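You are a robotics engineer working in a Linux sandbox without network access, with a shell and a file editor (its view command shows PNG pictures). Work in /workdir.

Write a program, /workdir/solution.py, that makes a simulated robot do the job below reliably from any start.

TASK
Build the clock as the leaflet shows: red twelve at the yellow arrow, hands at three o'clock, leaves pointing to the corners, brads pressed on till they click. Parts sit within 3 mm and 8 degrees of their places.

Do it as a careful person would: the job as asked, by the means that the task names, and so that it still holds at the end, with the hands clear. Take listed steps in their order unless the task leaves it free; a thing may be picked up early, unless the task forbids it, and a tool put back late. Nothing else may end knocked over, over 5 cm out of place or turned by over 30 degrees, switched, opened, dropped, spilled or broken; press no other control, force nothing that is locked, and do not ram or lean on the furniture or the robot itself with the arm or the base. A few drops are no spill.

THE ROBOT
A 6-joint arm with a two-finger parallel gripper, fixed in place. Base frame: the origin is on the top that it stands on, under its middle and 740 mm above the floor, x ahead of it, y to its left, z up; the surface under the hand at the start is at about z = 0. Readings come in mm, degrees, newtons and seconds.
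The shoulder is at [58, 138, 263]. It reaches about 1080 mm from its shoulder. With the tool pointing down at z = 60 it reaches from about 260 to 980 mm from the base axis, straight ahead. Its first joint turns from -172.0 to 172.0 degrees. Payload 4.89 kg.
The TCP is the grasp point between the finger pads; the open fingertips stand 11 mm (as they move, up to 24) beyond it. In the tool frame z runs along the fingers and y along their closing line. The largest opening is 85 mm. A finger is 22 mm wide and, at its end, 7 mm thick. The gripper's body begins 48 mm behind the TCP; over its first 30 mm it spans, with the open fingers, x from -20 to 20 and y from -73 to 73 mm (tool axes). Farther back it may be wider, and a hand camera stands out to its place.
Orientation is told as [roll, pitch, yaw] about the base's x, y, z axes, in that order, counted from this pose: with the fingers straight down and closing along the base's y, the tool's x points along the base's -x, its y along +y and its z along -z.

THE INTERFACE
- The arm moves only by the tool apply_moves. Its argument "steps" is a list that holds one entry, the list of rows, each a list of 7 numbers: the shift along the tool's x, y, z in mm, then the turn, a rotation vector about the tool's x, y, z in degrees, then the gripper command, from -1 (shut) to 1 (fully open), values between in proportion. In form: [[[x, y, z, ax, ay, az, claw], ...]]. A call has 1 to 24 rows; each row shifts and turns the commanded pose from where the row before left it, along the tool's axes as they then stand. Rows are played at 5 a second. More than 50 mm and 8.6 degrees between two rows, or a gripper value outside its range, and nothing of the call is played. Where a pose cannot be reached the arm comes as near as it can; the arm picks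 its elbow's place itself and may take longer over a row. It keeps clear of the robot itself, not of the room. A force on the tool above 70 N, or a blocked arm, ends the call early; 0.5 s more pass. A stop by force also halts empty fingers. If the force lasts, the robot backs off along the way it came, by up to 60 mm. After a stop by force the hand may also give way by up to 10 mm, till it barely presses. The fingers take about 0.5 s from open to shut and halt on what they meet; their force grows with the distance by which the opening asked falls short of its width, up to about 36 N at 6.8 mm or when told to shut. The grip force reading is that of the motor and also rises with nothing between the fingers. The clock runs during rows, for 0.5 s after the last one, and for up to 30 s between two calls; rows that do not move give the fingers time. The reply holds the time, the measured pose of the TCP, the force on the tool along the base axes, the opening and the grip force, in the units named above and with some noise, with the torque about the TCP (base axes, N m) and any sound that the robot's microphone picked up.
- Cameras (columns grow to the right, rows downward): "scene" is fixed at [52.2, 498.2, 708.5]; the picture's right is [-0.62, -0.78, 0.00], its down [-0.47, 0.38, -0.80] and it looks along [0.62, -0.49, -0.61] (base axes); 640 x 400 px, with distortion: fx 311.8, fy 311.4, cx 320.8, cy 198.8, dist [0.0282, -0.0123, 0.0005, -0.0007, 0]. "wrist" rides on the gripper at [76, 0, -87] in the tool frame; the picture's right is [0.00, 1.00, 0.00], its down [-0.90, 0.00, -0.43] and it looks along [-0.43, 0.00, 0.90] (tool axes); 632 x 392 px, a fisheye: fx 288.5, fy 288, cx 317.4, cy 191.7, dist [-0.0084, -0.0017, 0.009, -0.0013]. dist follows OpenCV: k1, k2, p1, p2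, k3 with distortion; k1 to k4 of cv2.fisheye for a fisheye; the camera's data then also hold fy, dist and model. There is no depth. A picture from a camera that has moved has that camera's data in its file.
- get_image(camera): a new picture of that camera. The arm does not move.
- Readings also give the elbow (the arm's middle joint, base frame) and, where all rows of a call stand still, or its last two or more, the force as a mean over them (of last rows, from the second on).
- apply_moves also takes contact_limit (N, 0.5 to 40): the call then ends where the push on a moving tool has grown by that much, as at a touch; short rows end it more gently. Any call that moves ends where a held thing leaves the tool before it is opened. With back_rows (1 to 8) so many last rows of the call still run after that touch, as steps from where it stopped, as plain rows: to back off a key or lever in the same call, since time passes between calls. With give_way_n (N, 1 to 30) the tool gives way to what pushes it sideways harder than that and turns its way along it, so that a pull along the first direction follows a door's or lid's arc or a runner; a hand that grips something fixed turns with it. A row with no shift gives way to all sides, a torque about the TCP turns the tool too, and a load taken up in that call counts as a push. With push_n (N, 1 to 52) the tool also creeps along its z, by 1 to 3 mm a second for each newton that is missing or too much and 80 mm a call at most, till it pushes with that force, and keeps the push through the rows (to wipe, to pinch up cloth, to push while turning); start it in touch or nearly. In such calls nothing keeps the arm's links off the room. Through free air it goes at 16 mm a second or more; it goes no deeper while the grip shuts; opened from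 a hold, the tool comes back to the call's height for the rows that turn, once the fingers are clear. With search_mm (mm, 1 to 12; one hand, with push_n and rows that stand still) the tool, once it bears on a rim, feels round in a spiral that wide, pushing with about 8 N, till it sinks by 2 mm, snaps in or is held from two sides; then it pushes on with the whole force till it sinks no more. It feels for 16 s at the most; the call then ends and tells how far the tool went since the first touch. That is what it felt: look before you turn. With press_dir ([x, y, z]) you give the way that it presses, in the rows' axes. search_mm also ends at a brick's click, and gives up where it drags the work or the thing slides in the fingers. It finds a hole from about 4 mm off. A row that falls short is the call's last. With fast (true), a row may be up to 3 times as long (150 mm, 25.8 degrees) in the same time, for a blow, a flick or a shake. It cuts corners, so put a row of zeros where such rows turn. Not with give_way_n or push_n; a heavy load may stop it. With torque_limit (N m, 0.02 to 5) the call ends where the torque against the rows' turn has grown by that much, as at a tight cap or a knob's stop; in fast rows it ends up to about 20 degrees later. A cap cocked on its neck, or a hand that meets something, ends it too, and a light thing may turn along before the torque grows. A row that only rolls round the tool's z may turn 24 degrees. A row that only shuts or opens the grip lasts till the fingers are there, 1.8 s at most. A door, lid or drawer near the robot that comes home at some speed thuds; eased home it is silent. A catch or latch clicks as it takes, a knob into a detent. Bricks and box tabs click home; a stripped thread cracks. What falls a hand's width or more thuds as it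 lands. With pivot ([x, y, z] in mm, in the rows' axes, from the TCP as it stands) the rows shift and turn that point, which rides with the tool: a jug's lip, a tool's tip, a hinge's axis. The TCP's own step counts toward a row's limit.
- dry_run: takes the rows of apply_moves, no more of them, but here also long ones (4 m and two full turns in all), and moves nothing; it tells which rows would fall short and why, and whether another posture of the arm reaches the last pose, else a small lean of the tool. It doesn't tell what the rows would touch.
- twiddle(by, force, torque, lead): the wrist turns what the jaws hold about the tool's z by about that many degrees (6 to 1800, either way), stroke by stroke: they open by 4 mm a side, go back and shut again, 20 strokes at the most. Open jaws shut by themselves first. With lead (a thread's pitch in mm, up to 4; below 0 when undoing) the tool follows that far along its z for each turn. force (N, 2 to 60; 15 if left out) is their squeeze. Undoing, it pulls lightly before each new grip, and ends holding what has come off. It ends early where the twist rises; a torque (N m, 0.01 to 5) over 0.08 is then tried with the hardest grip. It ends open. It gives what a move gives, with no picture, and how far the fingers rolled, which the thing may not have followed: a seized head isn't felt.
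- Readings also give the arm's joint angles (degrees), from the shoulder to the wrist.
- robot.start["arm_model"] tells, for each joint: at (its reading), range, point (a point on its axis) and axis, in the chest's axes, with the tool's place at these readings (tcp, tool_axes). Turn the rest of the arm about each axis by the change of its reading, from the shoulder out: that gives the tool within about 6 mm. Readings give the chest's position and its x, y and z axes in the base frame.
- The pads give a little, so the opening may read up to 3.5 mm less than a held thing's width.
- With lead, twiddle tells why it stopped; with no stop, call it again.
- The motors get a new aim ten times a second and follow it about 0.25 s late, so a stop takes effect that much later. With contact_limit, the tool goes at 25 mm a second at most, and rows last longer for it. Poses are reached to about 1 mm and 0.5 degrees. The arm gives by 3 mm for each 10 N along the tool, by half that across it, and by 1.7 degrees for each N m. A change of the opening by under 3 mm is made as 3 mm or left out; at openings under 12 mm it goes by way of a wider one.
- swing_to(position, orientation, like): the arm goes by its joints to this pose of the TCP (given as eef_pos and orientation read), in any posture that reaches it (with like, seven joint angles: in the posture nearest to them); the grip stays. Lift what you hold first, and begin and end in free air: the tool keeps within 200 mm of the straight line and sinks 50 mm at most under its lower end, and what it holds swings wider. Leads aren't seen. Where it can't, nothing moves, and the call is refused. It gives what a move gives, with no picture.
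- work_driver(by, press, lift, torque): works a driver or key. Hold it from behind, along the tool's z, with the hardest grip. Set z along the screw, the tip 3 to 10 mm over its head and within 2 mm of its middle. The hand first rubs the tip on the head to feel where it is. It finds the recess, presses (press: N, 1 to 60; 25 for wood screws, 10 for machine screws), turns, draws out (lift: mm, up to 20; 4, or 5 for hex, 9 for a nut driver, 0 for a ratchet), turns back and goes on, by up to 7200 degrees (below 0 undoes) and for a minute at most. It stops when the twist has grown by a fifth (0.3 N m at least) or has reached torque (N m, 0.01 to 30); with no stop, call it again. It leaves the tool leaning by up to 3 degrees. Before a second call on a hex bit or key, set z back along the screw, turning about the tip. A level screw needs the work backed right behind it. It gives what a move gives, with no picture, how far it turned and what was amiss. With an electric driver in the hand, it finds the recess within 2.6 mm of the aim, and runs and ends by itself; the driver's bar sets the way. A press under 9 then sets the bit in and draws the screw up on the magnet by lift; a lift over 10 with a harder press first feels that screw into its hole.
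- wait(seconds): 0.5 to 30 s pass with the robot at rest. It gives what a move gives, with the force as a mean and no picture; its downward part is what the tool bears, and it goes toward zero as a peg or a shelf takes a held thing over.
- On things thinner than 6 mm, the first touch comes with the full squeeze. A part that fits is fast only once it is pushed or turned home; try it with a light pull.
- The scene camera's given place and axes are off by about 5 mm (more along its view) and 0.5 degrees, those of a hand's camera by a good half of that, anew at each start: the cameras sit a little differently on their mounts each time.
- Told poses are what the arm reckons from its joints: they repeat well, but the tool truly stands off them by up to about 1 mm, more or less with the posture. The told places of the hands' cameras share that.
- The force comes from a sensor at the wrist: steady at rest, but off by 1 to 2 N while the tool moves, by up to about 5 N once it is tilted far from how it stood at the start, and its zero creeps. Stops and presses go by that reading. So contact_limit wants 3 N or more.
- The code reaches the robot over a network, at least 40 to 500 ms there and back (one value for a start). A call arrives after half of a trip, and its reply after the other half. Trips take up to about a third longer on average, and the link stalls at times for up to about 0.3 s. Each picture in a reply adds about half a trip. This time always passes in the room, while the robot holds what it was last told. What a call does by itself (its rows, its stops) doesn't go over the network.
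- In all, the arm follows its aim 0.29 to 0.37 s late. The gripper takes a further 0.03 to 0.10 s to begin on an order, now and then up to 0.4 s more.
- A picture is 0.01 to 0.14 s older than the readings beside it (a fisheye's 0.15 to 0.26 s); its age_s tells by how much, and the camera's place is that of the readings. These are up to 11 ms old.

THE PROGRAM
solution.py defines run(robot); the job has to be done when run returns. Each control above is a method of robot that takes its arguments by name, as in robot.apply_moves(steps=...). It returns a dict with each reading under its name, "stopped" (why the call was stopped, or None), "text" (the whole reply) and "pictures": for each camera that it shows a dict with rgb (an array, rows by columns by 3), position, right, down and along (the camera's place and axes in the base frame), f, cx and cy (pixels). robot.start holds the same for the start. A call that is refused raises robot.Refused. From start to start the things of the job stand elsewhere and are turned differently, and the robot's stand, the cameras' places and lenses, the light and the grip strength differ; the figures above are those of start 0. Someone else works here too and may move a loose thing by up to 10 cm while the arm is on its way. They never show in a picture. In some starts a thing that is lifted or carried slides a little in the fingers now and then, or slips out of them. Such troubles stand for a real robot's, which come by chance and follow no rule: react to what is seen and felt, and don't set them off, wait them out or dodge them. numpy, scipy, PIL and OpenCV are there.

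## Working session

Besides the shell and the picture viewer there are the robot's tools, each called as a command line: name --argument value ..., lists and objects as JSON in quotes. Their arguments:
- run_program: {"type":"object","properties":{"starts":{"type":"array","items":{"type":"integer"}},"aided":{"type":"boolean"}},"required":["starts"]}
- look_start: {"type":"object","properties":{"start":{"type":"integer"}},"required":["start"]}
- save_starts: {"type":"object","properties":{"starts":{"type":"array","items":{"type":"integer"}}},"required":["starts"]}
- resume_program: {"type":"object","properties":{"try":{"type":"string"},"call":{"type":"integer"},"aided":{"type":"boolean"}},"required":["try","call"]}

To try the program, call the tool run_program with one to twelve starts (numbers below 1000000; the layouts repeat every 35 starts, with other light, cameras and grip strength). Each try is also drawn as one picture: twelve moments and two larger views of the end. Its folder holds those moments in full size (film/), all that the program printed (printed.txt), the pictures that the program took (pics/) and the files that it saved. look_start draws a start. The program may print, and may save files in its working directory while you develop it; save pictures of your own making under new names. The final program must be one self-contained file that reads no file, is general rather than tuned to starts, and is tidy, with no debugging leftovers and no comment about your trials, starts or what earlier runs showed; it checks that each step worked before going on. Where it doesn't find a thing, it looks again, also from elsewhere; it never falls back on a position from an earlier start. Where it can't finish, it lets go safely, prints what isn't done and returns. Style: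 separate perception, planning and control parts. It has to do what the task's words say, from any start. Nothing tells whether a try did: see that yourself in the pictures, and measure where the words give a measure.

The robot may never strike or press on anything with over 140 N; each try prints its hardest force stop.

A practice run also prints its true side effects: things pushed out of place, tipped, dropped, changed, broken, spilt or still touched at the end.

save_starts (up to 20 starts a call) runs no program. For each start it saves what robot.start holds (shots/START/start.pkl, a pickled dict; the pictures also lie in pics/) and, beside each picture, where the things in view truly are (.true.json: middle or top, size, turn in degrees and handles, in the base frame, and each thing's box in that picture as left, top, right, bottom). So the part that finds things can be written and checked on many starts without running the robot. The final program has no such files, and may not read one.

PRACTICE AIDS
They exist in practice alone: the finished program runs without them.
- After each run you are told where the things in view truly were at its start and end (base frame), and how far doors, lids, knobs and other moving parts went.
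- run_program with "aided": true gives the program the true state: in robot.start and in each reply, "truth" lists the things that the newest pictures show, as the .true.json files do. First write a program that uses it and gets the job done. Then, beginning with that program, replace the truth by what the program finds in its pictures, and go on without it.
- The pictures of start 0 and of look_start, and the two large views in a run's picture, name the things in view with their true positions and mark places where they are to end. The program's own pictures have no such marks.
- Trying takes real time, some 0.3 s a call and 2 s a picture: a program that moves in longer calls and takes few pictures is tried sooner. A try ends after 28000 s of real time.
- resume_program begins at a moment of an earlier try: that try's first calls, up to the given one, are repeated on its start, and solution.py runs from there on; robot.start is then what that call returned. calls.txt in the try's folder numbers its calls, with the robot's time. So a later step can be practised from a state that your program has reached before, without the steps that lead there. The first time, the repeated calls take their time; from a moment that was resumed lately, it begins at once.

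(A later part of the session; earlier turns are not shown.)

```bash
cd /workdir && grep -v "^    reach" runs/017_start2/printed.txt | sed 's/array//g; s/  */ /g' | cut -c1-190 | head -175 | paste -sd'|' | sed 's/|==/\n==/g; s/| /|/g' | head -20
```

```text
== #55 dial ring t=130 cpu=1|take [ 282.44 -120.38 8.14] 0.0 w 20 5.5 tilt 0.0 0.09 tip [ 50.23 -13.46 3.5 ] short 3.36|dial ring: the part is no longer where it lay|take [245.89 -80.05 7.72] 0.0 w 20 5.5 tilt 24.0 24.0 tip [-52. -7.05 6.59] short 0.0|measured [ 0.08 -0.07 0.28] [0. 0. 0.]|grip 18.8 [-0.13 -0.46 0.3 ]|set down [ 305.06 -126.97 7.82] 0.4|take [ 303.41 -127.45 8.12] 0.0 w 20 5.5 tilt 0.0 0.09 tip [50.23 13.46 3.5 ] short 3.35|measured [ 0.18 0.15 -0.12] [0. 0. 0.]|grip 18.8 [0.24 0.4 0.4 ]|plaque 0.82|in hand (0.55, 0.59) (([-0.06, -0.23, -0. ]), ([-0., -0., -0.]))|above [-0.46 0.24]|rim 4.84|#91 {'push_n': 9, 'search_mm': 5} [409.6, 5.4, 54.1] F [1.1, -1.8, -1.9] op 19.2 20.9 {'the tool went since the first touch': '[-4.8, -1.7, -6.0]', 'stopped in row 6': 'the force on the too|searched -1.26 [-5.82 -2.55]|height -1.26 3.75|seated 0.57 [ 0.01 -0.03 0.07] -0.29
== #95 bobbin for the white gear t=242 cpu=10|take [739.49 230.98 7.99] 0.0 w 16 5.5 tilt 0.0 0.09 tip [0. 0. 2.] short 0.0|measured [-0.08 0.01 0.01] [0. 0. 0.]|grip 16.0 [ 0.29 0.1 -0.46]|plaque 0.8|in hand (0.57, 0.8) (([-0.01, 0.04, 0. ]), ([ 0., -0., 0.]))|above [-0.36 0.51]|height -0.27 0.0|seated 1.27 [0. 0.02 0.11] 120.0
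== #109 bobbin for the orange gear t=270 cpu=11|take [724.06 175.86 7.57] 0.0 w 16 5.5 tilt 0.0 0.09 tip [0. 0. 3.] short 0.0|measured [0.13 0.07 0.43] [0. 0. 0.]|grip 14.8 [-0.29 0.32 0.44]|plaque 0.77|in hand (0.58, 0.66) (([ 0.46, 0.03, -0. ]), ([ 0., 0., -0.]))|above [ 0.1 -0.46]|height -0.3 0.0|seated 1.14 [ 0.02 -0.07 -1.16] 135.01
== #125 teal gear t=301 cpu=13|take [617.86 158.95 9.09] 0.0 w 16.0 5.5 tilt 0.0 0.09 tip [0. 0. 5.5] short 0.0|measured [-0.11 -0.3 -1.09] [0. 0. 0.]|grip 15.5 [ 0.19 -0.11 -0.06]|plaque 0.81|in hand (0.34, 0.67) (([-0.1 , 0.02, -0. ]), ([-0., 0., 0.]))|above [-0.02 -0.17]|height 0.1 0.0|seated 1.01 [0.02 0. 0.89] 149.97
== #139 gold gear t=327 cpu=15|take [682.37 95.58 8.75] 0.0 w 16.0 5.5 tilt 0.0 0.09 tip [0. 0. 5.5] short 0.0|measured [-0.65 -0.31 -0.75] [0. 0. 0.]|grip 16.0 [ 0.14 -0.16 -0.46]|plaque 0.71|in hand (0.31, 0.49) (([-0.21, -0.16, 0. ]), ([ 0., -0., -0.]))|above [-0.32 0.24]|height 0.03 0.0|seated 0.84 [-0.07 0.05 -0.12] 135.02
== #154 white gear t=355 cpu=17|take [821.14 239.23 7.88] 0.0 w 16.0 5.5 tilt 0.0 0.09 tip [0. 0. 5.5] short 0.0|measured [0.56 0.1 0.12] [0. 0. 0.]|grip 16.0 [-0.17 -0.1 0.14]|plaque 0.8|in hand (0.34, 0.66) (([ 0.29, -0.04, 0. ]), ([-0., 0., 0.]))|above [-0.5 0.23]|height 0.27 0.0|seated 1.09 [-0.01 0.01 0.75] 120.0
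== #168 orange gear t=384 cpu=19|take [800.69 92.29 4.75] 0.0 w 16.0 5.5 tilt 0.0 0.09 tip [0. 0. 5.5] short 0.0|measured [ 1.96 -2.61 0.12] [-6.86 3.49 0.74]|grip 16.0 [-0.01 -0.2 0.09]|set down [799.42 92.11 4.82] 7.65|orange gear: the part did not go into its seat|take [799.54 92.14 4.32] 8.46 w 16.0 5.5 tilt 5.39 5.94 tip [-0. -0.16 6.51] short 0.0|measured [ 0.35 0.46 -0.06] [ 0.62 -0.85 3.83]|grip 14.8 [0.67 0.23 0.19]|plaque 0.81|in hand (0.31, 0.47) (([-0.01, -1.06, 0.11]), ([-0., -0., -0.]))|above [-0.57 -0.06]|height 0.21 0.0|seated 0.85 [-0.01 -0.03 1.19] -120.03
== #201 hour hand t=465 cpu=30|take [554.49 208.14 7.24] 0.0 w 14 5.5 tilt 0.0 0.09 tip [0. 0. 2.] short 0.0|measured [-0.29 -0.13 0.76] [ 0. -0. 0.88]|grip 13.2 [-0.14 -0.27 -0.31]|plaque 0.72|in hand (0.28, 0.34) (([ 0.4 , -0.89, 0. ]), ([ -0. , -0. , -11.14]))|above [-0.1 0.64]|height -0.03 0.0|seated 0.56 [-0.04 0.02 -0.44] -0.39
== #216 minute hand t=497 cpu=32|take [614.46 268.22 6.81] 0.0 w 14 5.5 tilt 0.0 0.09 tip [0. 0. 3.] short 0.0|measured [0.08 0. 1.19] [ 0. -0. 0.15]|grip 13.2 [-0.53 0.24 0.09]|plaque 0.8|in hand (0.29, 0.37) (([-0.03, 0.04, 0. ]), ([ 0. , -0. , -5.39]))|above [-0.36 0.23]|height 0.06 0.0|seated 0.57 [-0.01 -0.02 0.25] -1.21
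== #232 brad of the teal gear t=532 cpu=33|take [530.36 -70.08 8. ] 0.0 w 16 5.5 tilt 0.0 0.09 tip [0. 0. 1.5] short 0.0|measured [ 0.2 -0.19 0. ] [0. 0. 0.]|grip 16.0 [ 0.26 0.73 -0.36]|plaque 0.8|in hand (0.35, 0.38) (([ 0.16, -0.07, -0. ]), ([0., 0., 0.]))|above [-0.18 -0.39]|height 0.26 0.0|seated 1.19 [ 0. -0.01 0.59] 164.9|press 15 -0.2 |#252 {'push_n': 28} [469.0, 162.5, 76.7] F [-7.8, -1.3, 28.2] op 0.0 11.5 {'heard': 'snap'}|press 28 -1.1 snap
== #254 brad of the gold gear t=571 cpu=35|take [554.06 3.04 8. ] 0.0 w 16 5.5 tilt 0.0 0.09 tip [0. 0. 1.5] short 0.0|measured [-1.59 -0.58 0. ] [0. 0. 0.]|grip 15.5 [-0.03 0.14 -0.16]|plaque 0.74|in hand (0.42, 0.48) (([ 0.36, -0.55, -0. ]), ([ 0., -0., 0.]))|above [-0.25 0.5 ]|height 0.76 0.0|seated 1.2 [-0.02 0.04 0.21] -150.02|press 15 0.33 |#274 {'push_n': 28} [549.5, 86.0, 76.6] F [-5.3, 1.0, 26.3] op 0.0 11.0 {'heard': 'snap'}|press 28 -0.57 snap
== #276 brad of the white gear t=614 cpu=37|take [618.02 56.17 8. ] 0.0 w 16 5.5 tilt 0.0 0.09 tip [0. 0. 1.5] short 0.0|measured [-0.57 0.27 0. ] [0. 0. 0.]|grip 16.0 [ 0.35 -0.04 -0.06]|plaque 0.81|in hand (0.34, 0.42) (([-0.23, -0. , 0. ]), ([ 0., 0., -0.]))|above [-0.14 0.16]|height 0.86 0.0|seated 0.77 [-0.01 -0.01 0.59] 135.02|#295 {'push_n': 15} [531.5, 44.1, 89.7] F [-4.5, 0.4, 16.6] op 0.0 11.3 {'heard': 'snap'}|press 15 -0.74 snap
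== #297 brad of the orange gear t=650 cpu=38|take [598.2 10.35 8. ] 0.0 w 16 5.5 tilt 0.0 0.09 tip [0. 0. 1.5] short 0.0|measured [ 0.34 -0.02 0. ] [0. 0. 0.]|grip 15.5 [-0.46 0.27 0.44]|plaque 0.78|in hand (0.38, 0.41) (([-0.51, -0.02, 0. ]), ([ 0., -0., 0.]))|above [ 0.31 -0.49]|height 0.8 0.0|seated 1.21 [ 0. -0.03 1.25] 150.02|#314 {'push_n': 15} [503.8, 118.8, 89.6] F [-4.2, -1.0, 13.7] op 0.0 11.1 {'heard': 'snap'}|press 15 -1.42 snap
== #316 brad of the hands t=684 cpu=40|take [480.51 -67.25 8. ] 0.0 w 16 5.5 tilt 0.0 0.09 tip [0. 0. 1.5] short 0.0|measured [0.78 1.07 0. ] [0. 0. 0.]|grip 15.5 [ 0.05 0.07 -0.46]|plaque 0.82|in hand (0.47, 0.47) (([ 0.32, -0.3 , 0. ]), ([-0., -0., 0.]))|above [0.3 0.44]|height 0.4 0.0|seated 1.05 [-0.01 0.03 0.26] -164.98|#334 {'push_n': 15} [444.7, 53.9, 92.7] F [-4.4, 2.9, 15.4] op 0.0 11.0 {'heard': 'snap'}|press 15 -0.96 snap
== #336 blue flower t=722 cpu=41|take [ 433.98 -166.44 25.92] 0.0 w 35 5.5 tilt 0.0 0.09 tip [0. 0. 7.5] short 0.0|measured [ 0.69 -0.03 0.08] [0. 0. 0.]|grip 34.0 [-0.34 0.28 -0.38]|plaque 0.75|in hand (0.62, 0.66) (([-0.05, 0.04, -0. ]), ([-0., -0., 0.]))|above [0.04 0.18]|height -0.03 0.0|seated 1.31 [-0.01 0. 0.68] 119.97
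== #351 upper red flower t=750 cpu=43|take [ 384.4 -215.83 26.76] 0.0 w 35 5.5 tilt 0.0 0.09 tip [0. 0. 1.5] short 0.0|measured [ 0.74 0.12 -0.76] [0. 0. 0.]|grip 34.0 [ 0.24 0.57 -0.28]|plaque 0.7|in hand (0.56, 0.74) (([-0.45, 0.25, 0. ]), ([-0., -0., -0.]))|above [0.23 0.45]|height 10.6 0.0|seated 1.23 [-0.01 -0.02 1.18] 164.98
== #369 yellow flower t=780 cpu=45|take [ 322.48 -376.94 14.95] 0.0 w 35 5.5 tilt 0.0 0.09 tip [0. 0. 1.5] short 0.0|measured [ 1.76 1.54 -0.95] [ 7.33 -0.73 -1.75]|grip 35.5 [ 0.33 0.02 -0.29]|plaque 0.71
```

View /workdir/runs/017_start2/film.png

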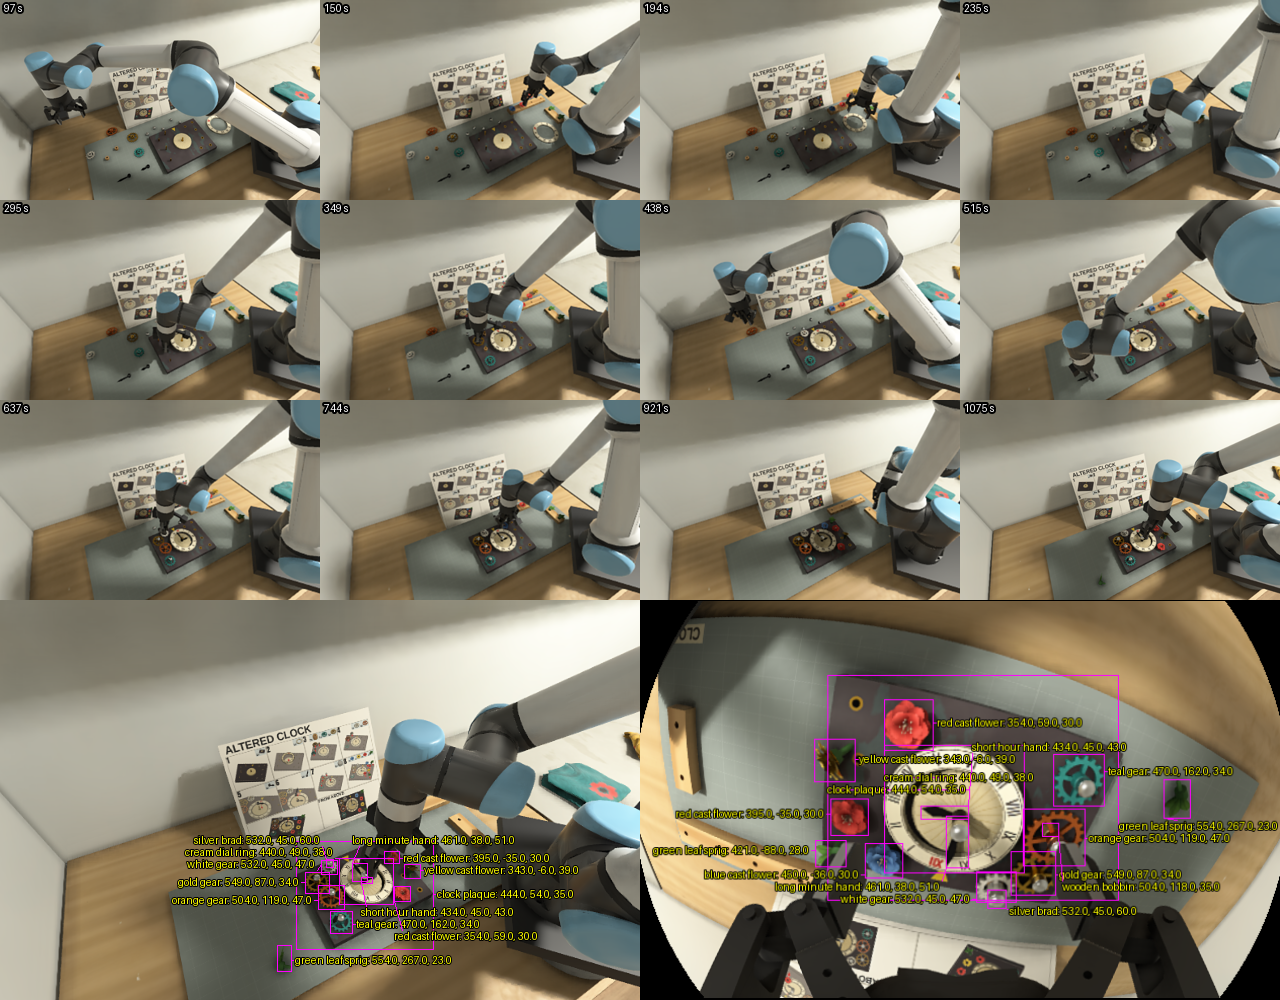

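```bash
cd /workdir && wc -l src/*.py && cat src/a_geometry.py src/b_hand.py src/c_parts.py
```

```text
   210 src/a_geometry.py
    43 src/b_hand.py
   194 src/c_parts.py
   384 src/d_sight.py
   355 src/e_scene.py
    62 src/g_kinematics.py
   221 src/h_space.py
   217 src/i_grasps.py
    95 src/k_arm.py
   134 src/m_scout.py
   210 src/n_builder.py
  2125 total
import functools
import itertools

import cv2
import numpy as np
from scipy import ndimage, sparse
from scipy.spatial.transform import Rotation

# ======================================================================================
# Geometry.  Lengths are in mm, angles in degrees, poses are 4 x 4 matrices.
# ======================================================================================

X, Y, Z = np.eye(3)
TOOL_DOWN = np.diag([-1.0, 1.0, -1.0])


def unit(v):
    v = np.asarray(v, float)
    return v / (np.linalg.norm(v, axis=-1, keepdims=True) + 1e-12)


def turn(axis, degrees):
    return Rotation.from_rotvec(unit(axis) * np.radians(degrees)).as_matrix()


def turn_onto(a, b):
    """The smallest rotation that takes direction a to direction b."""
    axis = np.cross(a, b)
    if np.linalg.norm(axis) < 1e-9:
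        axis = np.cross(a, X if abs(unit(a)[0]) < 0.9 else Y)
    return turn(axis, angle(a, b))


def angle(a, b):
    return np.degrees(np.arccos(np.clip(np.sum(unit(a) * unit(b), axis=-1), -1, 1)))


def heading(v):
    return np.degrees(np.arctan2(v[1], v[0]))


def wrap(degrees):
    return (degrees + 180) % 360 - 180


def pose(position=(0, 0, 0), rotation=None):
    T = np.eye(4)
    T[:3, 3] = position
    if rotation is not None:
        T[:3, :3] = rotation
    return T


def invert(T):
    return pose(-T[:3, :3].T @ T[:3, 3], T[:3, :3].T)


def apply(T, points):
    return np.asarray(points, float) @ T[:3, :3].T + T[:3, 3]


def shifted(T, offset):
    return pose(T[:3, 3] + offset, T[:3, :3])


def nudged(T, change):
    """T shifted by change[:3] and turned about its own origin by the vector change[3:]."""
    return pose(T[:3, 3] + change[:3],
                Rotation.from_rotvec(np.radians(change[3:6])).as_matrix() @ T[:3, :3])


def turn_between(A, B):
    """The rotation vector, in A's axes, that leads from pose A to pose B."""
    return np.degrees(Rotation.from_matrix(A[:3, :3].T @ B[:3, :3]).as_rotvec())


def blend(A, B, share):
    rotation = Rotation.from_rotvec(np.radians(turn_between(A, B)) * share).as_matrix()
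    return pose(A[:3, 3] + share * (B[:3, 3] - A[:3, 3]), A[:3, :3] @ rotation)


def distance(A, B):
    return np.linalg.norm(A[:3, 3] - B[:3, 3])


def sphere_directions(count):
    height = 1 - 2 * (np.arange(count) + 0.5) / count
    around = np.arange(count) * np.pi * (3 - np.sqrt(5))
    radius = np.sqrt(1 - height ** 2)
    return np.stack([radius * np.cos(around), radius * np.sin(around), height], axis=1)


# ======================================================================================
# Shapes: triangle meshes that can tell which of their edges a camera sees.
# ======================================================================================

def lathe(profile, sides=24, at=(0, 0, 0)):
    """Triangles of a body of revolution; the (radius, height) profile runs bottom to top."""
    around = np.linspace(0, 2 * np.pi, sides + 1)
    stretch = 2 / (1 + np.cos(np.pi / sides))
    rings = [np.stack([stretch * r * np.cos(around), stretch * r * np.sin(around),
                       np.full(sides + 1, float(h))], axis=1) for r, h in profile]
    triangles = []
    for low, high in zip(rings, rings[1:]):
        triangles += [np.stack([low[:-1], low[1:], high[1:]], axis=1),
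                      np.stack([low[:-1], high[1:], high[:-1]], axis=1)]
    return np.concatenate(triangles) + at


def sheet(corners):
    """Triangles of a flat polygon that is star-shaped about its mean, corners anticlockwise."""
    corners = np.asarray(corners, float)
    middle = np.broadcast_to(corners.mean(axis=0), corners.shape)
    return np.stack([middle, corners, np.roll(corners, -1, axis=0)], axis=1)


def prism(outline, bottom, top):
    low = np.array([(x, y, bottom) for x, y in outline], float)
    high = low + (top - bottom) * Z
    next_low, next_high = np.roll(low, -1, axis=0), np.roll(high, -1, axis=0)
    return np.concatenate([sheet(high), sheet(low[::-1]),
                           np.stack([low, next_low, next_high], axis=1),
                           np.stack([low, next_high, high], axis=1)])


def box(low, high):
    return prism([(low[0], low[1]), (high[0], low[1]), (high[0], high[1]), (low[0], high[1])],
                 low[2], high[2])


def box_points(low, high, spacing):
    ticks = [np.linspace(a, b, 2 + int((b - a) / spacing)) for a, b in zip(low, high)]
    points = np.stack(np.meshgrid(*ticks), axis=-1).reshape(-1, 3)
    return points[(np.isclose(points, low) | np.isclose(points, high)).any(axis=1)]


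def hidden_behind(triangles, eye, points, slack=0.6):
    """Which points have one of the triangles between them and the eye."""
    a, b, c = (triangles[:, k] - eye for k in range(3))
    volume = np.einsum("ij,ij->i", a, np.cross(b, c))
    sides = np.stack([np.cross(b, c), np.cross(c, a), np.cross(a, b)])
    sides = (sides / np.where(np.abs(volume) < 1e-6, np.inf, volume)[:, None]).astype(np.float32)
    rays = (points - eye).astype(np.float32)
    u, v, w = (rays @ side.T for side in sides)
    beyond = 1 + slack / np.linalg.norm(rays, axis=1, keepdims=True)
    return ((u > 0) & (v > 0) & (w > 0) & (u + v + w > beyond)).any(axis=1)


class Shape:
    """A mesh made of pieces, with points spread along its edges."""

    CREASE = 50
    DIRECTIONS = sphere_directions(300)

    def __init__(self, pieces, spacing=1.6):
        pieces = [self._without_slivers(piece) for piece in pieces]
        self.triangles = np.concatenate(pieces)
        self.owner = np.concatenate([np.full(len(piece), k) for k, piece in enumerate(pieces)])
        self._outlines = {}
        samples = [self._edge_samples(piece, spacing) for piece in pieces]
        self.points, self.tangents, self.left, self.right, self.inward, self.lengths = (
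            np.concatenate(column) for column in zip(*samples))
        self.piece = np.concatenate([np.full(len(s[0]), k) for k, s in enumerate(samples)])
        self.crease = angle(self.left, self.right) > self.CREASE
        self.vertices = np.unique(self.triangles.reshape(-1, 3).round(2), axis=0)

    @staticmethod
    def _normals(triangles):
        return unit(np.cross(triangles[:, 1] - triangles[:, 0], triangles[:, 2] - triangles[:, 0]))

    @classmethod
    def _without_slivers(cls, triangles):
        return triangles[np.linalg.norm(cls._normals(triangles), axis=1) > 0.5]

    @classmethod
    def _edge_samples(cls, triangles, spacing):
        edges = {}
        for triangle, normal in zip(triangles.round(4) + 0.0, cls._normals(triangles)):
            for k in range(3):
                ends = tuple(sorted([tuple(triangle[k]), tuple(triangle[k - 1])]))
                edges.setdefault(ends, []).append((normal, triangle[k - 2]))
        rows = []
        for ends, faces in edges.items():
            a, b = np.array(ends)
            left, right = faces[0][0], faces[1][0] if len(faces) > 1 else -faces[0][0]
            if left @ right > 0.9995:
                continue
            length = np.linalg.norm(b - a)
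            count = max(1, round(length / spacing))
            inward = unit(-left - right if left @ right > -0.999 else faces[0][1] - (a + b) / 2)
            rows += [(a + (b - a) * (k + 0.5) / count, (b - a) / length, left, right, inward,
                      length / count) for k in range(count)]
        return [np.array(column) for column in zip(*rows)]

    def visible_edges(self, eye):
        """Indices of the edge samples that show from the eye, and which are on a contour."""
        sight = eye - self.points
        left = np.einsum("ij,ij->i", self.left, sight) > 0
        right = np.einsum("ij,ij->i", self.right, sight) > 0
        contour = left != right
        index = np.flatnonzero(contour | (self.crease & left))
        index = index[~hidden_behind(self.triangles, eye, self.points[index])]
        return index, contour[index]

    def edges_from(self, direction):
        """As visible_edges, for the nearest of a fixed set of directions."""
        nearest = np.argmax(self.DIRECTIONS @ direction)
        if nearest not in self._outlines:
            self._outlines[nearest] = self.visible_edges(200 * self.DIRECTIONS[nearest])
        return self._outlines[nearest]
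# ======================================================================================
# The robot's hand and stand.
# ======================================================================================

WIDEST = 85.0
CAMERA_PLACE = np.array([76.0, 0.0, -87.0])
HAND_BODY = [((-20, -73, -95), (20, 73, -48)), ((-56, -42, -160), (42, 42, -88)),
             ((42, -20, -125), (100, 20, -78))]
STAND_PLATE = np.array([(-112, -220, 70), (152, 152, 101)])


def fingertip(opening):
    """How far the fingertips stand beyond the TCP."""
    return np.interp(opening, [0, 15, 30, 43, 60, 72, 85], [24, 24.2, 23.3, 21.8, 18.8, 15.6, 11])


def both_sides(low, high):
    return [(low, high), ((low[0], -high[1], low[2]), (high[0], -low[1], high[2]))]


def finger_links(opening):
    half, tip = opening / 2, fingertip(opening)
    return (both_sides((-14, half, tip - 58), (14, half + 28, tip - 38))
            + both_sides((-20, half, tip - 75), (20, min(73, half + 48), tip - 52)))


def hand_boxes(opening):
    """What the hand covers in its own camera's picture."""
    half, tip = opening / 2, fingertip(opening)
    return (both_sides((-11.5, half - 0.5, tip - 38), (11.5, half + 9, tip + 0.8))
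            + both_sides((-20, half - 2, -90), (20, half + 42, tip - 33))
            + [((-22, -40, -100), (24, 40, -46))])


def hand_triangles(opening):
    return np.concatenate([box(*part) for part in hand_boxes(opening)])


def stand_triangles():
    """The plate that the arm stands on, its shoulder and the camera mast."""
    return np.concatenate([box(STAND_PLATE[0] * (1, 1, 0), STAND_PLATE[1]),
                           lathe([(70, 0), (70, 330), (0, 330)], at=(60, 0, 0)),
                           lathe([(50, 0), (50, 900), (0, 900)], at=(-85, -171, 0))])
# ======================================================================================
# The kit: what its parts look like, where they are held and where they belong.
# A part's z runs along its bore or stem, from the face that it rests on when in place.
# ======================================================================================

# Log-chroma against the mat, its spread along and across the hue, and the log-lightness.
COLOURS = {
    "mat": ((0.0, 0.001), 0.045, 0.04, (-9, 9)),
    "white": ((0.07, 0.03), 0.045, 0.04, (-0.8, 9)),
    "silver": ((0.06, 0.01), 0.04, 0.05, (-1.0, 9)),
    "mirror": ((0.06, 0.01), 2.0, 2.0, (-9, 9)),
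    "cream": ((0.10, 0.12), 0.09, 0.04, (-0.8, 9)),
    "black": ((0.03, -0.04), 0.2, 0.2, (-9, -0.95)),
    "wood": ((0.26, 0.32), 0.16, 0.06, (-9, 9)),
    "teal": ((-0.68, 0.0), 0.38, 0.14, (-9, 9)),
    "gold": ((0.28, 0.84), 0.36, 0.09, (-9, 9)),
    "orange": ((0.64, 0.59), 0.33, 0.1, (-9, 9)),
    "red": ((1.05, 0.1), 0.58, 0.2, (-9, 9)),
    "yellow": ((0.22, 0.95), 0.45, 0.13, (-9, 9)),
    "blue": ((-0.3, -0.37), 0.28, 0.13, (-9, 9)),
    "green": ((-0.37, 0.72), 0.48, 0.24, (-9, 9)),
}

BORE = 3.7
STEM = 14.0


def tube(inner, outer, bottom, top, sides=24):
    return lathe([(inner, bottom), (outer, bottom), (outer, top), (inner, top), (inner, bottom)],
                 sides)


def rod(radius, bottom, top, sides=24, at=(0, 0, 0)):
    return lathe([(0, bottom), (radius, bottom), (radius, top), (0, top)], sides, at)


class Handle:
    """Where the jaws can take a part: between two heights, closing along its y turned by any of
    the sides, round a point that lies the offset along that line."""

    def __init__(self, width, bottom, top, sides=range(0, 360, 15), offset=0.0, awkward=0.0):
        self.width, self.bottom, self.top, self.awkward = width, bottom, top, awkward
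        self.sides, self.offset = np.array(sides), offset


class Kind:
    """A kind of part: the coloured pieces that one sees, and the solid that one can touch.

    slack is how far the part's true outline may stray from that of its pieces."""

    def __init__(self, name, pieces, handles, solid=None, middle=None, is_round=True, slack=0.3,
                 lying_tilt=0):
        self.name, self.handles, self.is_round, self.slack = name, handles, is_round, slack
        self.lying_tilt = lying_tilt
        self.colours = [colour for colour, _ in pieces]
        self.shape = Shape([triangles for _, triangles in pieces])
        self.solid = self.shape.triangles if solid is None else np.concatenate(solid)
        self.corners = np.unique(self.solid.reshape(-1, 3).round(2), axis=0)
        self.has_stem = self.corners[:, 2].min() < -1
        low, high = self.shape.vertices.min(axis=0), self.shape.vertices.max(axis=0)
        self.middle = (low + high) / 2 if middle is None else np.array(middle, float)
        self.radius = np.linalg.norm(self.shape.vertices - self.middle, axis=1).max()


def gear(colour, inner, root, tip):
    pieces = [tube(inner, root, 0, 3.8, 36), lathe([(tip, 0), (tip, 3.8)], 36), tube(BORE, 7.8, 0, 12)]
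    return Kind(f"{colour} gear", [(colour, piece) for piece in pieces],
                [Handle(16, 4, 12), Handle(2 * tip, 0, 4, awkward=6)],
                [rod(tip, 0, 4), rod(8, 0, 12)], slack=0.4)


def clock_hand(name, length, half_width, widest_at):
    outline = [(2.25, 6), (half_width, widest_at), (0, length), (-half_width, widest_at),
               (-2.25, 6)]
    return Kind(name, [("black", tube(BORE, 6.85, 0, 8.7)), ("black", prism(outline, 0.5, 2.2))],
                [Handle(14, 0, 9)], middle=(0, 0, 4.5), is_round=False)


def stem():
    return lathe([(0, 0.4 - STEM), (1.8, 0.4 - STEM), (3, 2.4 - STEM), (3, 0.5)], 12)


def flower(colour):
    head = lathe([(0, 6.2), (8.5, 6.2), (17.8, 10.7), (17.8, 11.7), (16, 15.2), (2.5, 19.5),
                  (0, 19.5)], 21)
    return Kind(f"{colour} flower",
                [(colour, head), ("green", stem()), ("green", rod(6, 0.5, 6.2, 16))],
                [Handle(35, 6, 18)], [stem(), rod(6, 0, 6, 12), rod(17.5, 6, 18)], (0, 0, 8), slack=1.0, lying_tilt=54)


def sprig():
    def blade(direction, length, half_width):
        along = np.array([0.2, 0.4, 0.6, 0.8, 1, 0.8, 0.6, 0.4, 0.2])
        across = np.array([0.45, 0.9, 1, 0.65, 0, -0.65, -1, -0.9, -0.45])
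        corners = np.stack([half_width * across, length * along, 6.5 + 4 * along], axis=1)
        return "green", sheet(corners) @ turn(Z, direction).T

    hub = lathe([(0, 0), (8, 0), (8, 11), (0, 14)])
    fan = [(5, 6), (17, 19), (17, 24), (0, 36), (-17, 24), (-17, 19), (-5, 6)]
    return Kind("leaf sprig", [("green", hub), ("green", stem()), blade(0, 33.5, 8.3),
                               blade(34.5, 27.5, 6.3), blade(-34.5, 27.5, 6.3)],
                [Handle(16, 0, 14), Handle(44, 4, 13, (0,), 14, awkward=4)],
                [stem(), rod(8, 0, 14), prism(fan, 7, 10)], (0, 9, 4), is_round=False, slack=0.8,
                lying_tilt=-36)


RING = Kind("dial ring", [("cream", tube(43.5, 62, 0, 8, 72))],
            [Handle(20, 0, 8, range(0, 360, 15), 52)])
BOBBIN = Kind("bobbin", [("wood", tube(BORE, 8, 0, 13))], [Handle(16, 0, 13)])
TEAL_GEAR, GOLD_GEAR = gear("teal", 16.3, 20.7, 23.8), gear("gold", 20.2, 24.6, 27.7)
WHITE_GEAR, ORANGE_GEAR = gear("white", 12.1, 16.7, 19.8), gear("orange", 21.1, 25.5, 28.6)
HOUR_HAND = clock_hand("hour hand", 34, 5.3, 23.5)
MINUTE_HAND = clock_hand("minute hand", 53, 3.7, 38)
BRAD = Kind("brad", [("silver", lathe([(0, 7.2), (8.1, 7.2), (7.6, 9.2), (6.4, 10.8), (4.2, 11.7), (0, 12)])),
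                     ("mirror", tube(3.2, 8, 0, 7.2))], [Handle(16, 0, 8)])
BLUE_FLOWER, RED_FLOWER, YELLOW_FLOWER = flower("blue"), flower("red"), flower("yellow")
SPRIG = sprig()
# The most striking kinds come first, so that duller ones are not sought where they lie.
KINDS = [RING, ORANGE_GEAR, GOLD_GEAR, TEAL_GEAR, BLUE_FLOWER, RED_FLOWER, YELLOW_FLOWER, SPRIG,
         WHITE_GEAR, MINUTE_HAND, HOUR_HAND, BOBBIN, BRAD]

# The plaque's frame lies in the middle of its face, y toward the yellow arrow.
PLAQUE_HALF, PLAQUE_THICKNESS = (130, 95), 20
BOSS_RADIUS, BOSS_HEIGHT = 43, 6
POSTS = {"teal": (-95.4, -58.0, 18), "gold": (-97.3, 52.2, 18), "white": (-55.1, 69.1, 31),
         "orange": (-88.4, -3.0, 31), "arbor": (0, 0, 34.5)}
EYELETS = [(60, 67.6), (98, 27), (98, -27), (60, -67.6), (108, 74.6), (108, -74.6)]


def rectangle(half, height=0):
    return [(sx * half[0], sy * half[1], height) for sx, sy in ((-1, -1), (1, -1), (1, 1), (-1, 1))]


def post(x, y, height):
    return lathe([(3, 0), (3, height - 2), (1.6, height), (0, height)], 12, (x, y, 0))


PLAQUE = Shape([sheet(rectangle(PLAQUE_HALF)), lathe([(BOSS_RADIUS, BOSS_HEIGHT), (0, BOSS_HEIGHT)], 64)]
               + [lathe([(6.25, 0.1), (3.5, 0.1)], 16, (x, y, 0)) for x, y in EYELETS]
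               + [sheet([(0, 66, 0.1), (9, 87, 0.1), (-9, 87, 0.1)])]
               + [post(*place) for place in POSTS.values()], spacing=3)
PLAQUE_SOLID = [prism([corner[:2] for corner in rectangle(PLAQUE_HALF)], -PLAQUE_THICKNESS, 0),
                rod(BOSS_RADIUS, 0, BOSS_HEIGHT, 48)] + [post(*place) for place in POSTS.values()]
ARROW = (0, 80, 0)


class Seat:
    """A part's place on the plaque; entry is how far above it the part first engages."""

    def __init__(self, name, kind, place, height, entry, yaw=None):
        self.name, self.kind, self.entry, self.any_turn = name, kind, entry, yaw is None
        self.pose = pose((*place[:2], height), turn(Z, yaw or 0))


def on_post(name, kind, post_name, height, yaw=None):
    return Seat(name, kind, POSTS[post_name], height, POSTS[post_name][2] - height, yaw)


# The seats in the leaflet's order.
SEATS = [
    Seat("dial ring", RING, (0, 0), 0, BOSS_HEIGHT, yaw=0),
    on_post("bobbin for the white gear", BOBBIN, "white", 0),
    on_post("bobbin for the orange gear", BOBBIN, "orange", 0),
    on_post("teal gear", TEAL_GEAR, "teal", 0),
    on_post("gold gear", GOLD_GEAR, "gold", 0),
    on_post("white gear", WHITE_GEAR, "white", 13),
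    on_post("orange gear", ORANGE_GEAR, "orange", 13),
    on_post("hour hand", HOUR_HAND, "arbor", 10, yaw=-90),
    on_post("minute hand", MINUTE_HAND, "arbor", 19, yaw=0),
    on_post("brad of the teal gear", BRAD, "teal", 13),
    on_post("brad of the gold gear", BRAD, "gold", 13),
    on_post("brad of the white gear", BRAD, "white", 26),
    on_post("brad of the orange gear", BRAD, "orange", 26),
    on_post("brad of the hands", BRAD, "arbor", 29.5),
    Seat("blue flower", BLUE_FLOWER, EYELETS[0], 0, STEM),
    Seat("upper red flower", RED_FLOWER, EYELETS[1], 0, STEM),
    Seat("yellow flower", YELLOW_FLOWER, EYELETS[2], 0, STEM),
    Seat("lower red flower", RED_FLOWER, EYELETS[3], 0, STEM),
    Seat("upper leaves", SPRIG, EYELETS[4], 0, STEM, yaw=-47),
    Seat("lower leaves", SPRIG, EYELETS[5], 0, STEM, yaw=-133),
]

# The workplace: a mat, two wooden racks on it, and the leaflet leaning at its far edge.
MAT_HALF, MAT_TOP = (420, 170), 8.0
MAT = Shape([sheet(rectangle(MAT_HALF))], spacing=6)
RACK_HALVES, RACK_HEIGHT = [(125, 20), (55, 20)], 18.0
RACKS = [Shape([sheet(rectangle(half))], spacing=3) for half in RACK_HALVES]
LEAFLET_HALF, LEAFLET_LEAN = (210.5, 151), 29
LEAFLET = Shape([(sheet(rectangle(LEAFLET_HALF)) + (0, LEAFLET_HALF[1], 0))
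                 @ turn(X, 90 - LEAFLET_LEAN).T + 6 * Z], spacing=6)


def rack_solid(half):
    return box((-half[0], -half[1], -RACK_HEIGHT), (*half, 0))
```

```bash
cd /workdir && cat src/k_arm.py src/m_scout.py
```

```text
# ======================================================================================
# Control: moving the arm and the jaws.
# ======================================================================================

class Arm:
    """Plays lists of tool poses on the robot and keeps its latest readings."""

    ROWS_PER_CALL = 24
    STEP, TURN = 44.0, 7.6
    GRAIN = np.array([1, 1, 1, 0.5, 0.5, 0.5])    # the arm moves by whole multiples of these

    def __init__(self, robot):
        self.robot = robot
        self.reply = robot.start
        self.claw = float(np.clip(2 * robot.start["opening"] / WIDEST - 1, -1, 1))

    @property
    def tool(self):
        rotation = Rotation.from_euler("xyz", self.reply["orientation"], degrees=True)
        return pose(self.reply["eef_pos"], rotation.as_matrix() @ TOOL_DOWN)

    @property
    def opening(self):
        return self.reply["opening"]

    @property
    def heard(self):
        return str(self.reply.get("heard", ""))

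    @property
    def stopped(self):
        return bool(self.reply["stopped"]) or any("out of reach" in key for key in self.reply)

    def row(self, start, goal):
        change = np.hstack([apply(invert(start), goal[:3, 3]), turn_between(start, goal)])
        return (change / self.GRAIN).round() * self.GRAIN

    def rows(self, poses, step):
        """The rows that lead from the present pose through these, each within the limits."""
        rows, start = [], self.tool
        last = start
        for goal in poses:
            count = int(max(distance(start, goal) / step,
                            np.linalg.norm(turn_between(start, goal)) / self.TURN)) + 1
            for k in range(1, count + 1):
                row = self.row(last, blend(start, goal, k / count))
                rows.append([*row.tolist(), self.claw])
                last = last @ nudged(np.eye(4), row)
            start = goal
        return rows

    def still(self, count):
        return [[0.0] * 6 + [self.claw]] * count

    def play(self, rows, **options):
        """Plays the rows; False if the robot stopped on the way."""
        for first in range(0, len(rows), self.ROWS_PER_CALL):
            self.reply = self.robot.apply_moves(steps=[rows[first:first + self.ROWS_PER_CALL]],
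                                                **options)
            if self.stopped:
                return False
        return True

    def move(self, poses, step=STEP, rest=2, **options):
        return self.play(self.rows(poses, step) + self.still(rest), **options)

    def reach(self, goal, step=STEP, **options):
        """Moves straight to the goal, and then by what is still amiss."""
        for _ in range(3):
            if not self.move([goal], step, 1, **options):
                return False
            note("reach", apply(invert(goal), self.tool[:3, 3]), turn_between(goal, self.tool))
            if (np.abs(apply(invert(self.tool), goal[:3, 3])) < 0.6).all():
                break
        return True

    def lift(self, height):
        return self.move([shifted(self.tool, height * Z)], 12, 0)

    def feel_to(self, goal, step=2.5):
        """Moves slowly to the goal; True if the tool touches something on the way."""
        return not self.move([goal], step, 0, contact_limit=4)

    def press(self, force, rows=6, **options):
        """Pushes straight down with this force."""
        down = self.tool[:3, :3].T @ -Z
        self.play(self.still(rows), push_n=force, press_dir=down.tolist(), **options)

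    def set_opening(self, opening):
        self.claw = float(np.clip(2 * opening / WIDEST - 1, -1, 1))
        return self.play(self.still(4))

    def picture(self, camera):
        reply = self.robot.get_image(camera="wrist")
        return View(camera, reply["pictures"]["wrist"], self.tool, self.opening)
# ======================================================================================
# Looking about: taking the hand camera where the scene needs it.
# ======================================================================================

class Trouble(Exception):
    """A step has not worked."""


class Scout:
    """Moves the hand about and keeps the scene up to date."""

    # Spots on and round the mat that are looked at, in a first and in a second round.
    SURVEYS = ([(x, -100) for x in (300, 120, -120, -330)]
               + [(x, 40) for x in (-420, -270, -120, 120, 270, 420)]
               + [(x, 185) for x in (420, 290, 150, 0, -150, -290, -420)],
               [(x, -200) for x in (-480, -320, -160, 0, 160, 320, 480)]
               + [(x, -30) for x in (490, 350, 200, 0, -200, -350, -490)]
               + [(x, 120) for x in (-490, -350, -210, -70, 70, 210, 350, 490)]
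               + [(x, 260) for x in (430, 280, -280, -430)])

    def __init__(self, arm, planner, scene):
        self.arm, self.planner, self.scene = arm, planner, scene

    def picture(self):
        return self.arm.picture(self.scene.camera)

    def travel(self, goal, space, gap=12, load=np.zeros((0, 3))):
        """Takes the tool to the goal by a free way; False if there is none or it is cut short."""
        way = self.planner.route(self.arm.tool, goal, space, self.arm.opening, gap, load)
        return way is not None and self.arm.move(way)

    def set_opening(self, opening, space):
        """Opens or shuts the empty jaws, first rising clear of what they would sweep over."""
        low, high = sorted([opening, self.arm.opening])
        if high - low > 2:
            swept = np.vstack([pad_points(low, (high - low) / 2), hand_points(high)])
            lack = 6 - space.clearance(self.arm.tool[None], swept, 3)[0]
            if 0 < lack < 100:
                self.arm.lift(lack + 1)
            self.arm.set_opening(opening)

    def look_at(self, target, reach, space, gap=14, wish=None, unlike=()):
        """A list with a picture of the target from about that far, or an empty one."""
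        self.set_opening(WIDEST, space)
        places = self.planner.viewpoint(target, reach, space, self.arm.opening, gap, self.arm.tool,
                                        wish, unlike)
        for place in itertools.islice(places, 6):
            if self.travel(place, space, gap):
                return [self.picture()]
        return []

    def look_round(self, target, reach, gap=14):
        """Pictures of the target from two sides."""
        space = map_of(self.scene)
        views = self.look_at(target, reach, space, gap)
        return views + self.look_at(target, reach, space, gap, None, [target - v.eye for v in views])

    def overview(self):
        """Pictures of the whole table from high up."""
        self.arm.move([shifted(self.arm.tool, (335 - self.arm.tool[2, 3]) * Z)])
        base, space, views = self.planner.kinematics.points[0] * (1, 1, 0), map_of(self.scene), []
        for bearing in (30, -10, -50):
            if self.travel(tool_pose(base + turn(Z, bearing) @ X * 420 + 335 * Z, bearing), space):
                views.append(self.picture())
        return views

    def find_workplace(self):
        """Finds the plaque and the mat, calibrates the camera on the plaque, and finds the parts."""
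        scene, views = self.scene, self.overview()
        if not (scene.find_plaque(views) and scene.find_mat(views)):
            raise Trouble("the plaque and the mat are not to be seen")
        space, middle, close = map_of(scene), scene.plaque[:3, 3], []
        for yaw, back, tilt in ((-120, 87, 0), (-90, 122, 25), (-40, 122, 0), (0, 122, 30),
                                (40, 87, 0), (90, 122, 25), (120, 87, 0)):
            yaw += heading(middle)
            direction = turn(Z, yaw) @ turn(Y, -tilt) @ -Z
            if self.travel(tool_pose(middle - back * direction, yaw, direction), space, 25):
                close.append(self.picture())
        if not scene.calibrate(close):
            raise Trouble("the camera could not be calibrated on the plaque")
        views = self.survey(self.SURVEYS[0])
        scene.find_racks(views + close)
        self.gather(views)

    def survey(self, spots):
        space, mat = map_of(self.scene), self.scene.mat
        return [view for spot in spots for view in self.look_at(
            apply(mat, (*spot, 2)), 235, space, 30, -Z + 0.15 * mat[:3, 1])]

    def gather(self, views):
        """Finds the missing parts in the pictures, and takes a closer look at doubtful ones."""
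        scene = self.scene
        for part in scene.find_parts(scene.missing(), views):
            if part.kind in scene.missing() and not claimed(part.middle, scene.parts):
                scene.parts.append(part)
                self.inspect(part)

    def inspect(self, part, reach=8):
        """Measures a part afresh from two sides; if it isn't there, it is struck off the scene."""
        views = self.look_round(part.middle, 135 + part.kind.radius / 2)
        seen = self.scene.fit(part.kind, views, part.middle, reach, part)
        found = seen is not None and seen.quality > LIKELY
        if found:
            part.pose, part.quality, part.close_views = seen.pose, seen.quality, views
        else:
            self.scene.parts.remove(part)
        return found

    def review(self, part):
        """Finds a part again that may have rolled or been pushed a little way."""
        if not self.inspect(part, 18):
            self.search_near(part.middle)

    def find_plaque_again(self):
        self.scene.find_plaque(self.overview())

    def search_near(self, point):
        """Looks for missing parts round a point."""
        self.gather(self.look_round(np.array([*point[:2], MAT_TOP]), 230, 35))

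    def find(self, kind):
        """A loose part of this kind, measured well enough to plan a grasp."""
        surveys = list(self.SURVEYS)
        while True:
            loose = [part for part in self.scene.parts if part.kind is kind and part.seat is None]
            if loose:
                part = min(loose, key=lambda part: (len(part.failed), part.tilt))
                if part.close_views or (part.tilt < 0.1 and kind is not SPRIG) or self.inspect(part):
                    return part
                self.search_near(part.middle)
            elif surveys:
                self.gather(self.survey(surveys.pop(0)))
            else:
                raise Trouble(f"no loose {kind.name} is to be found")
```

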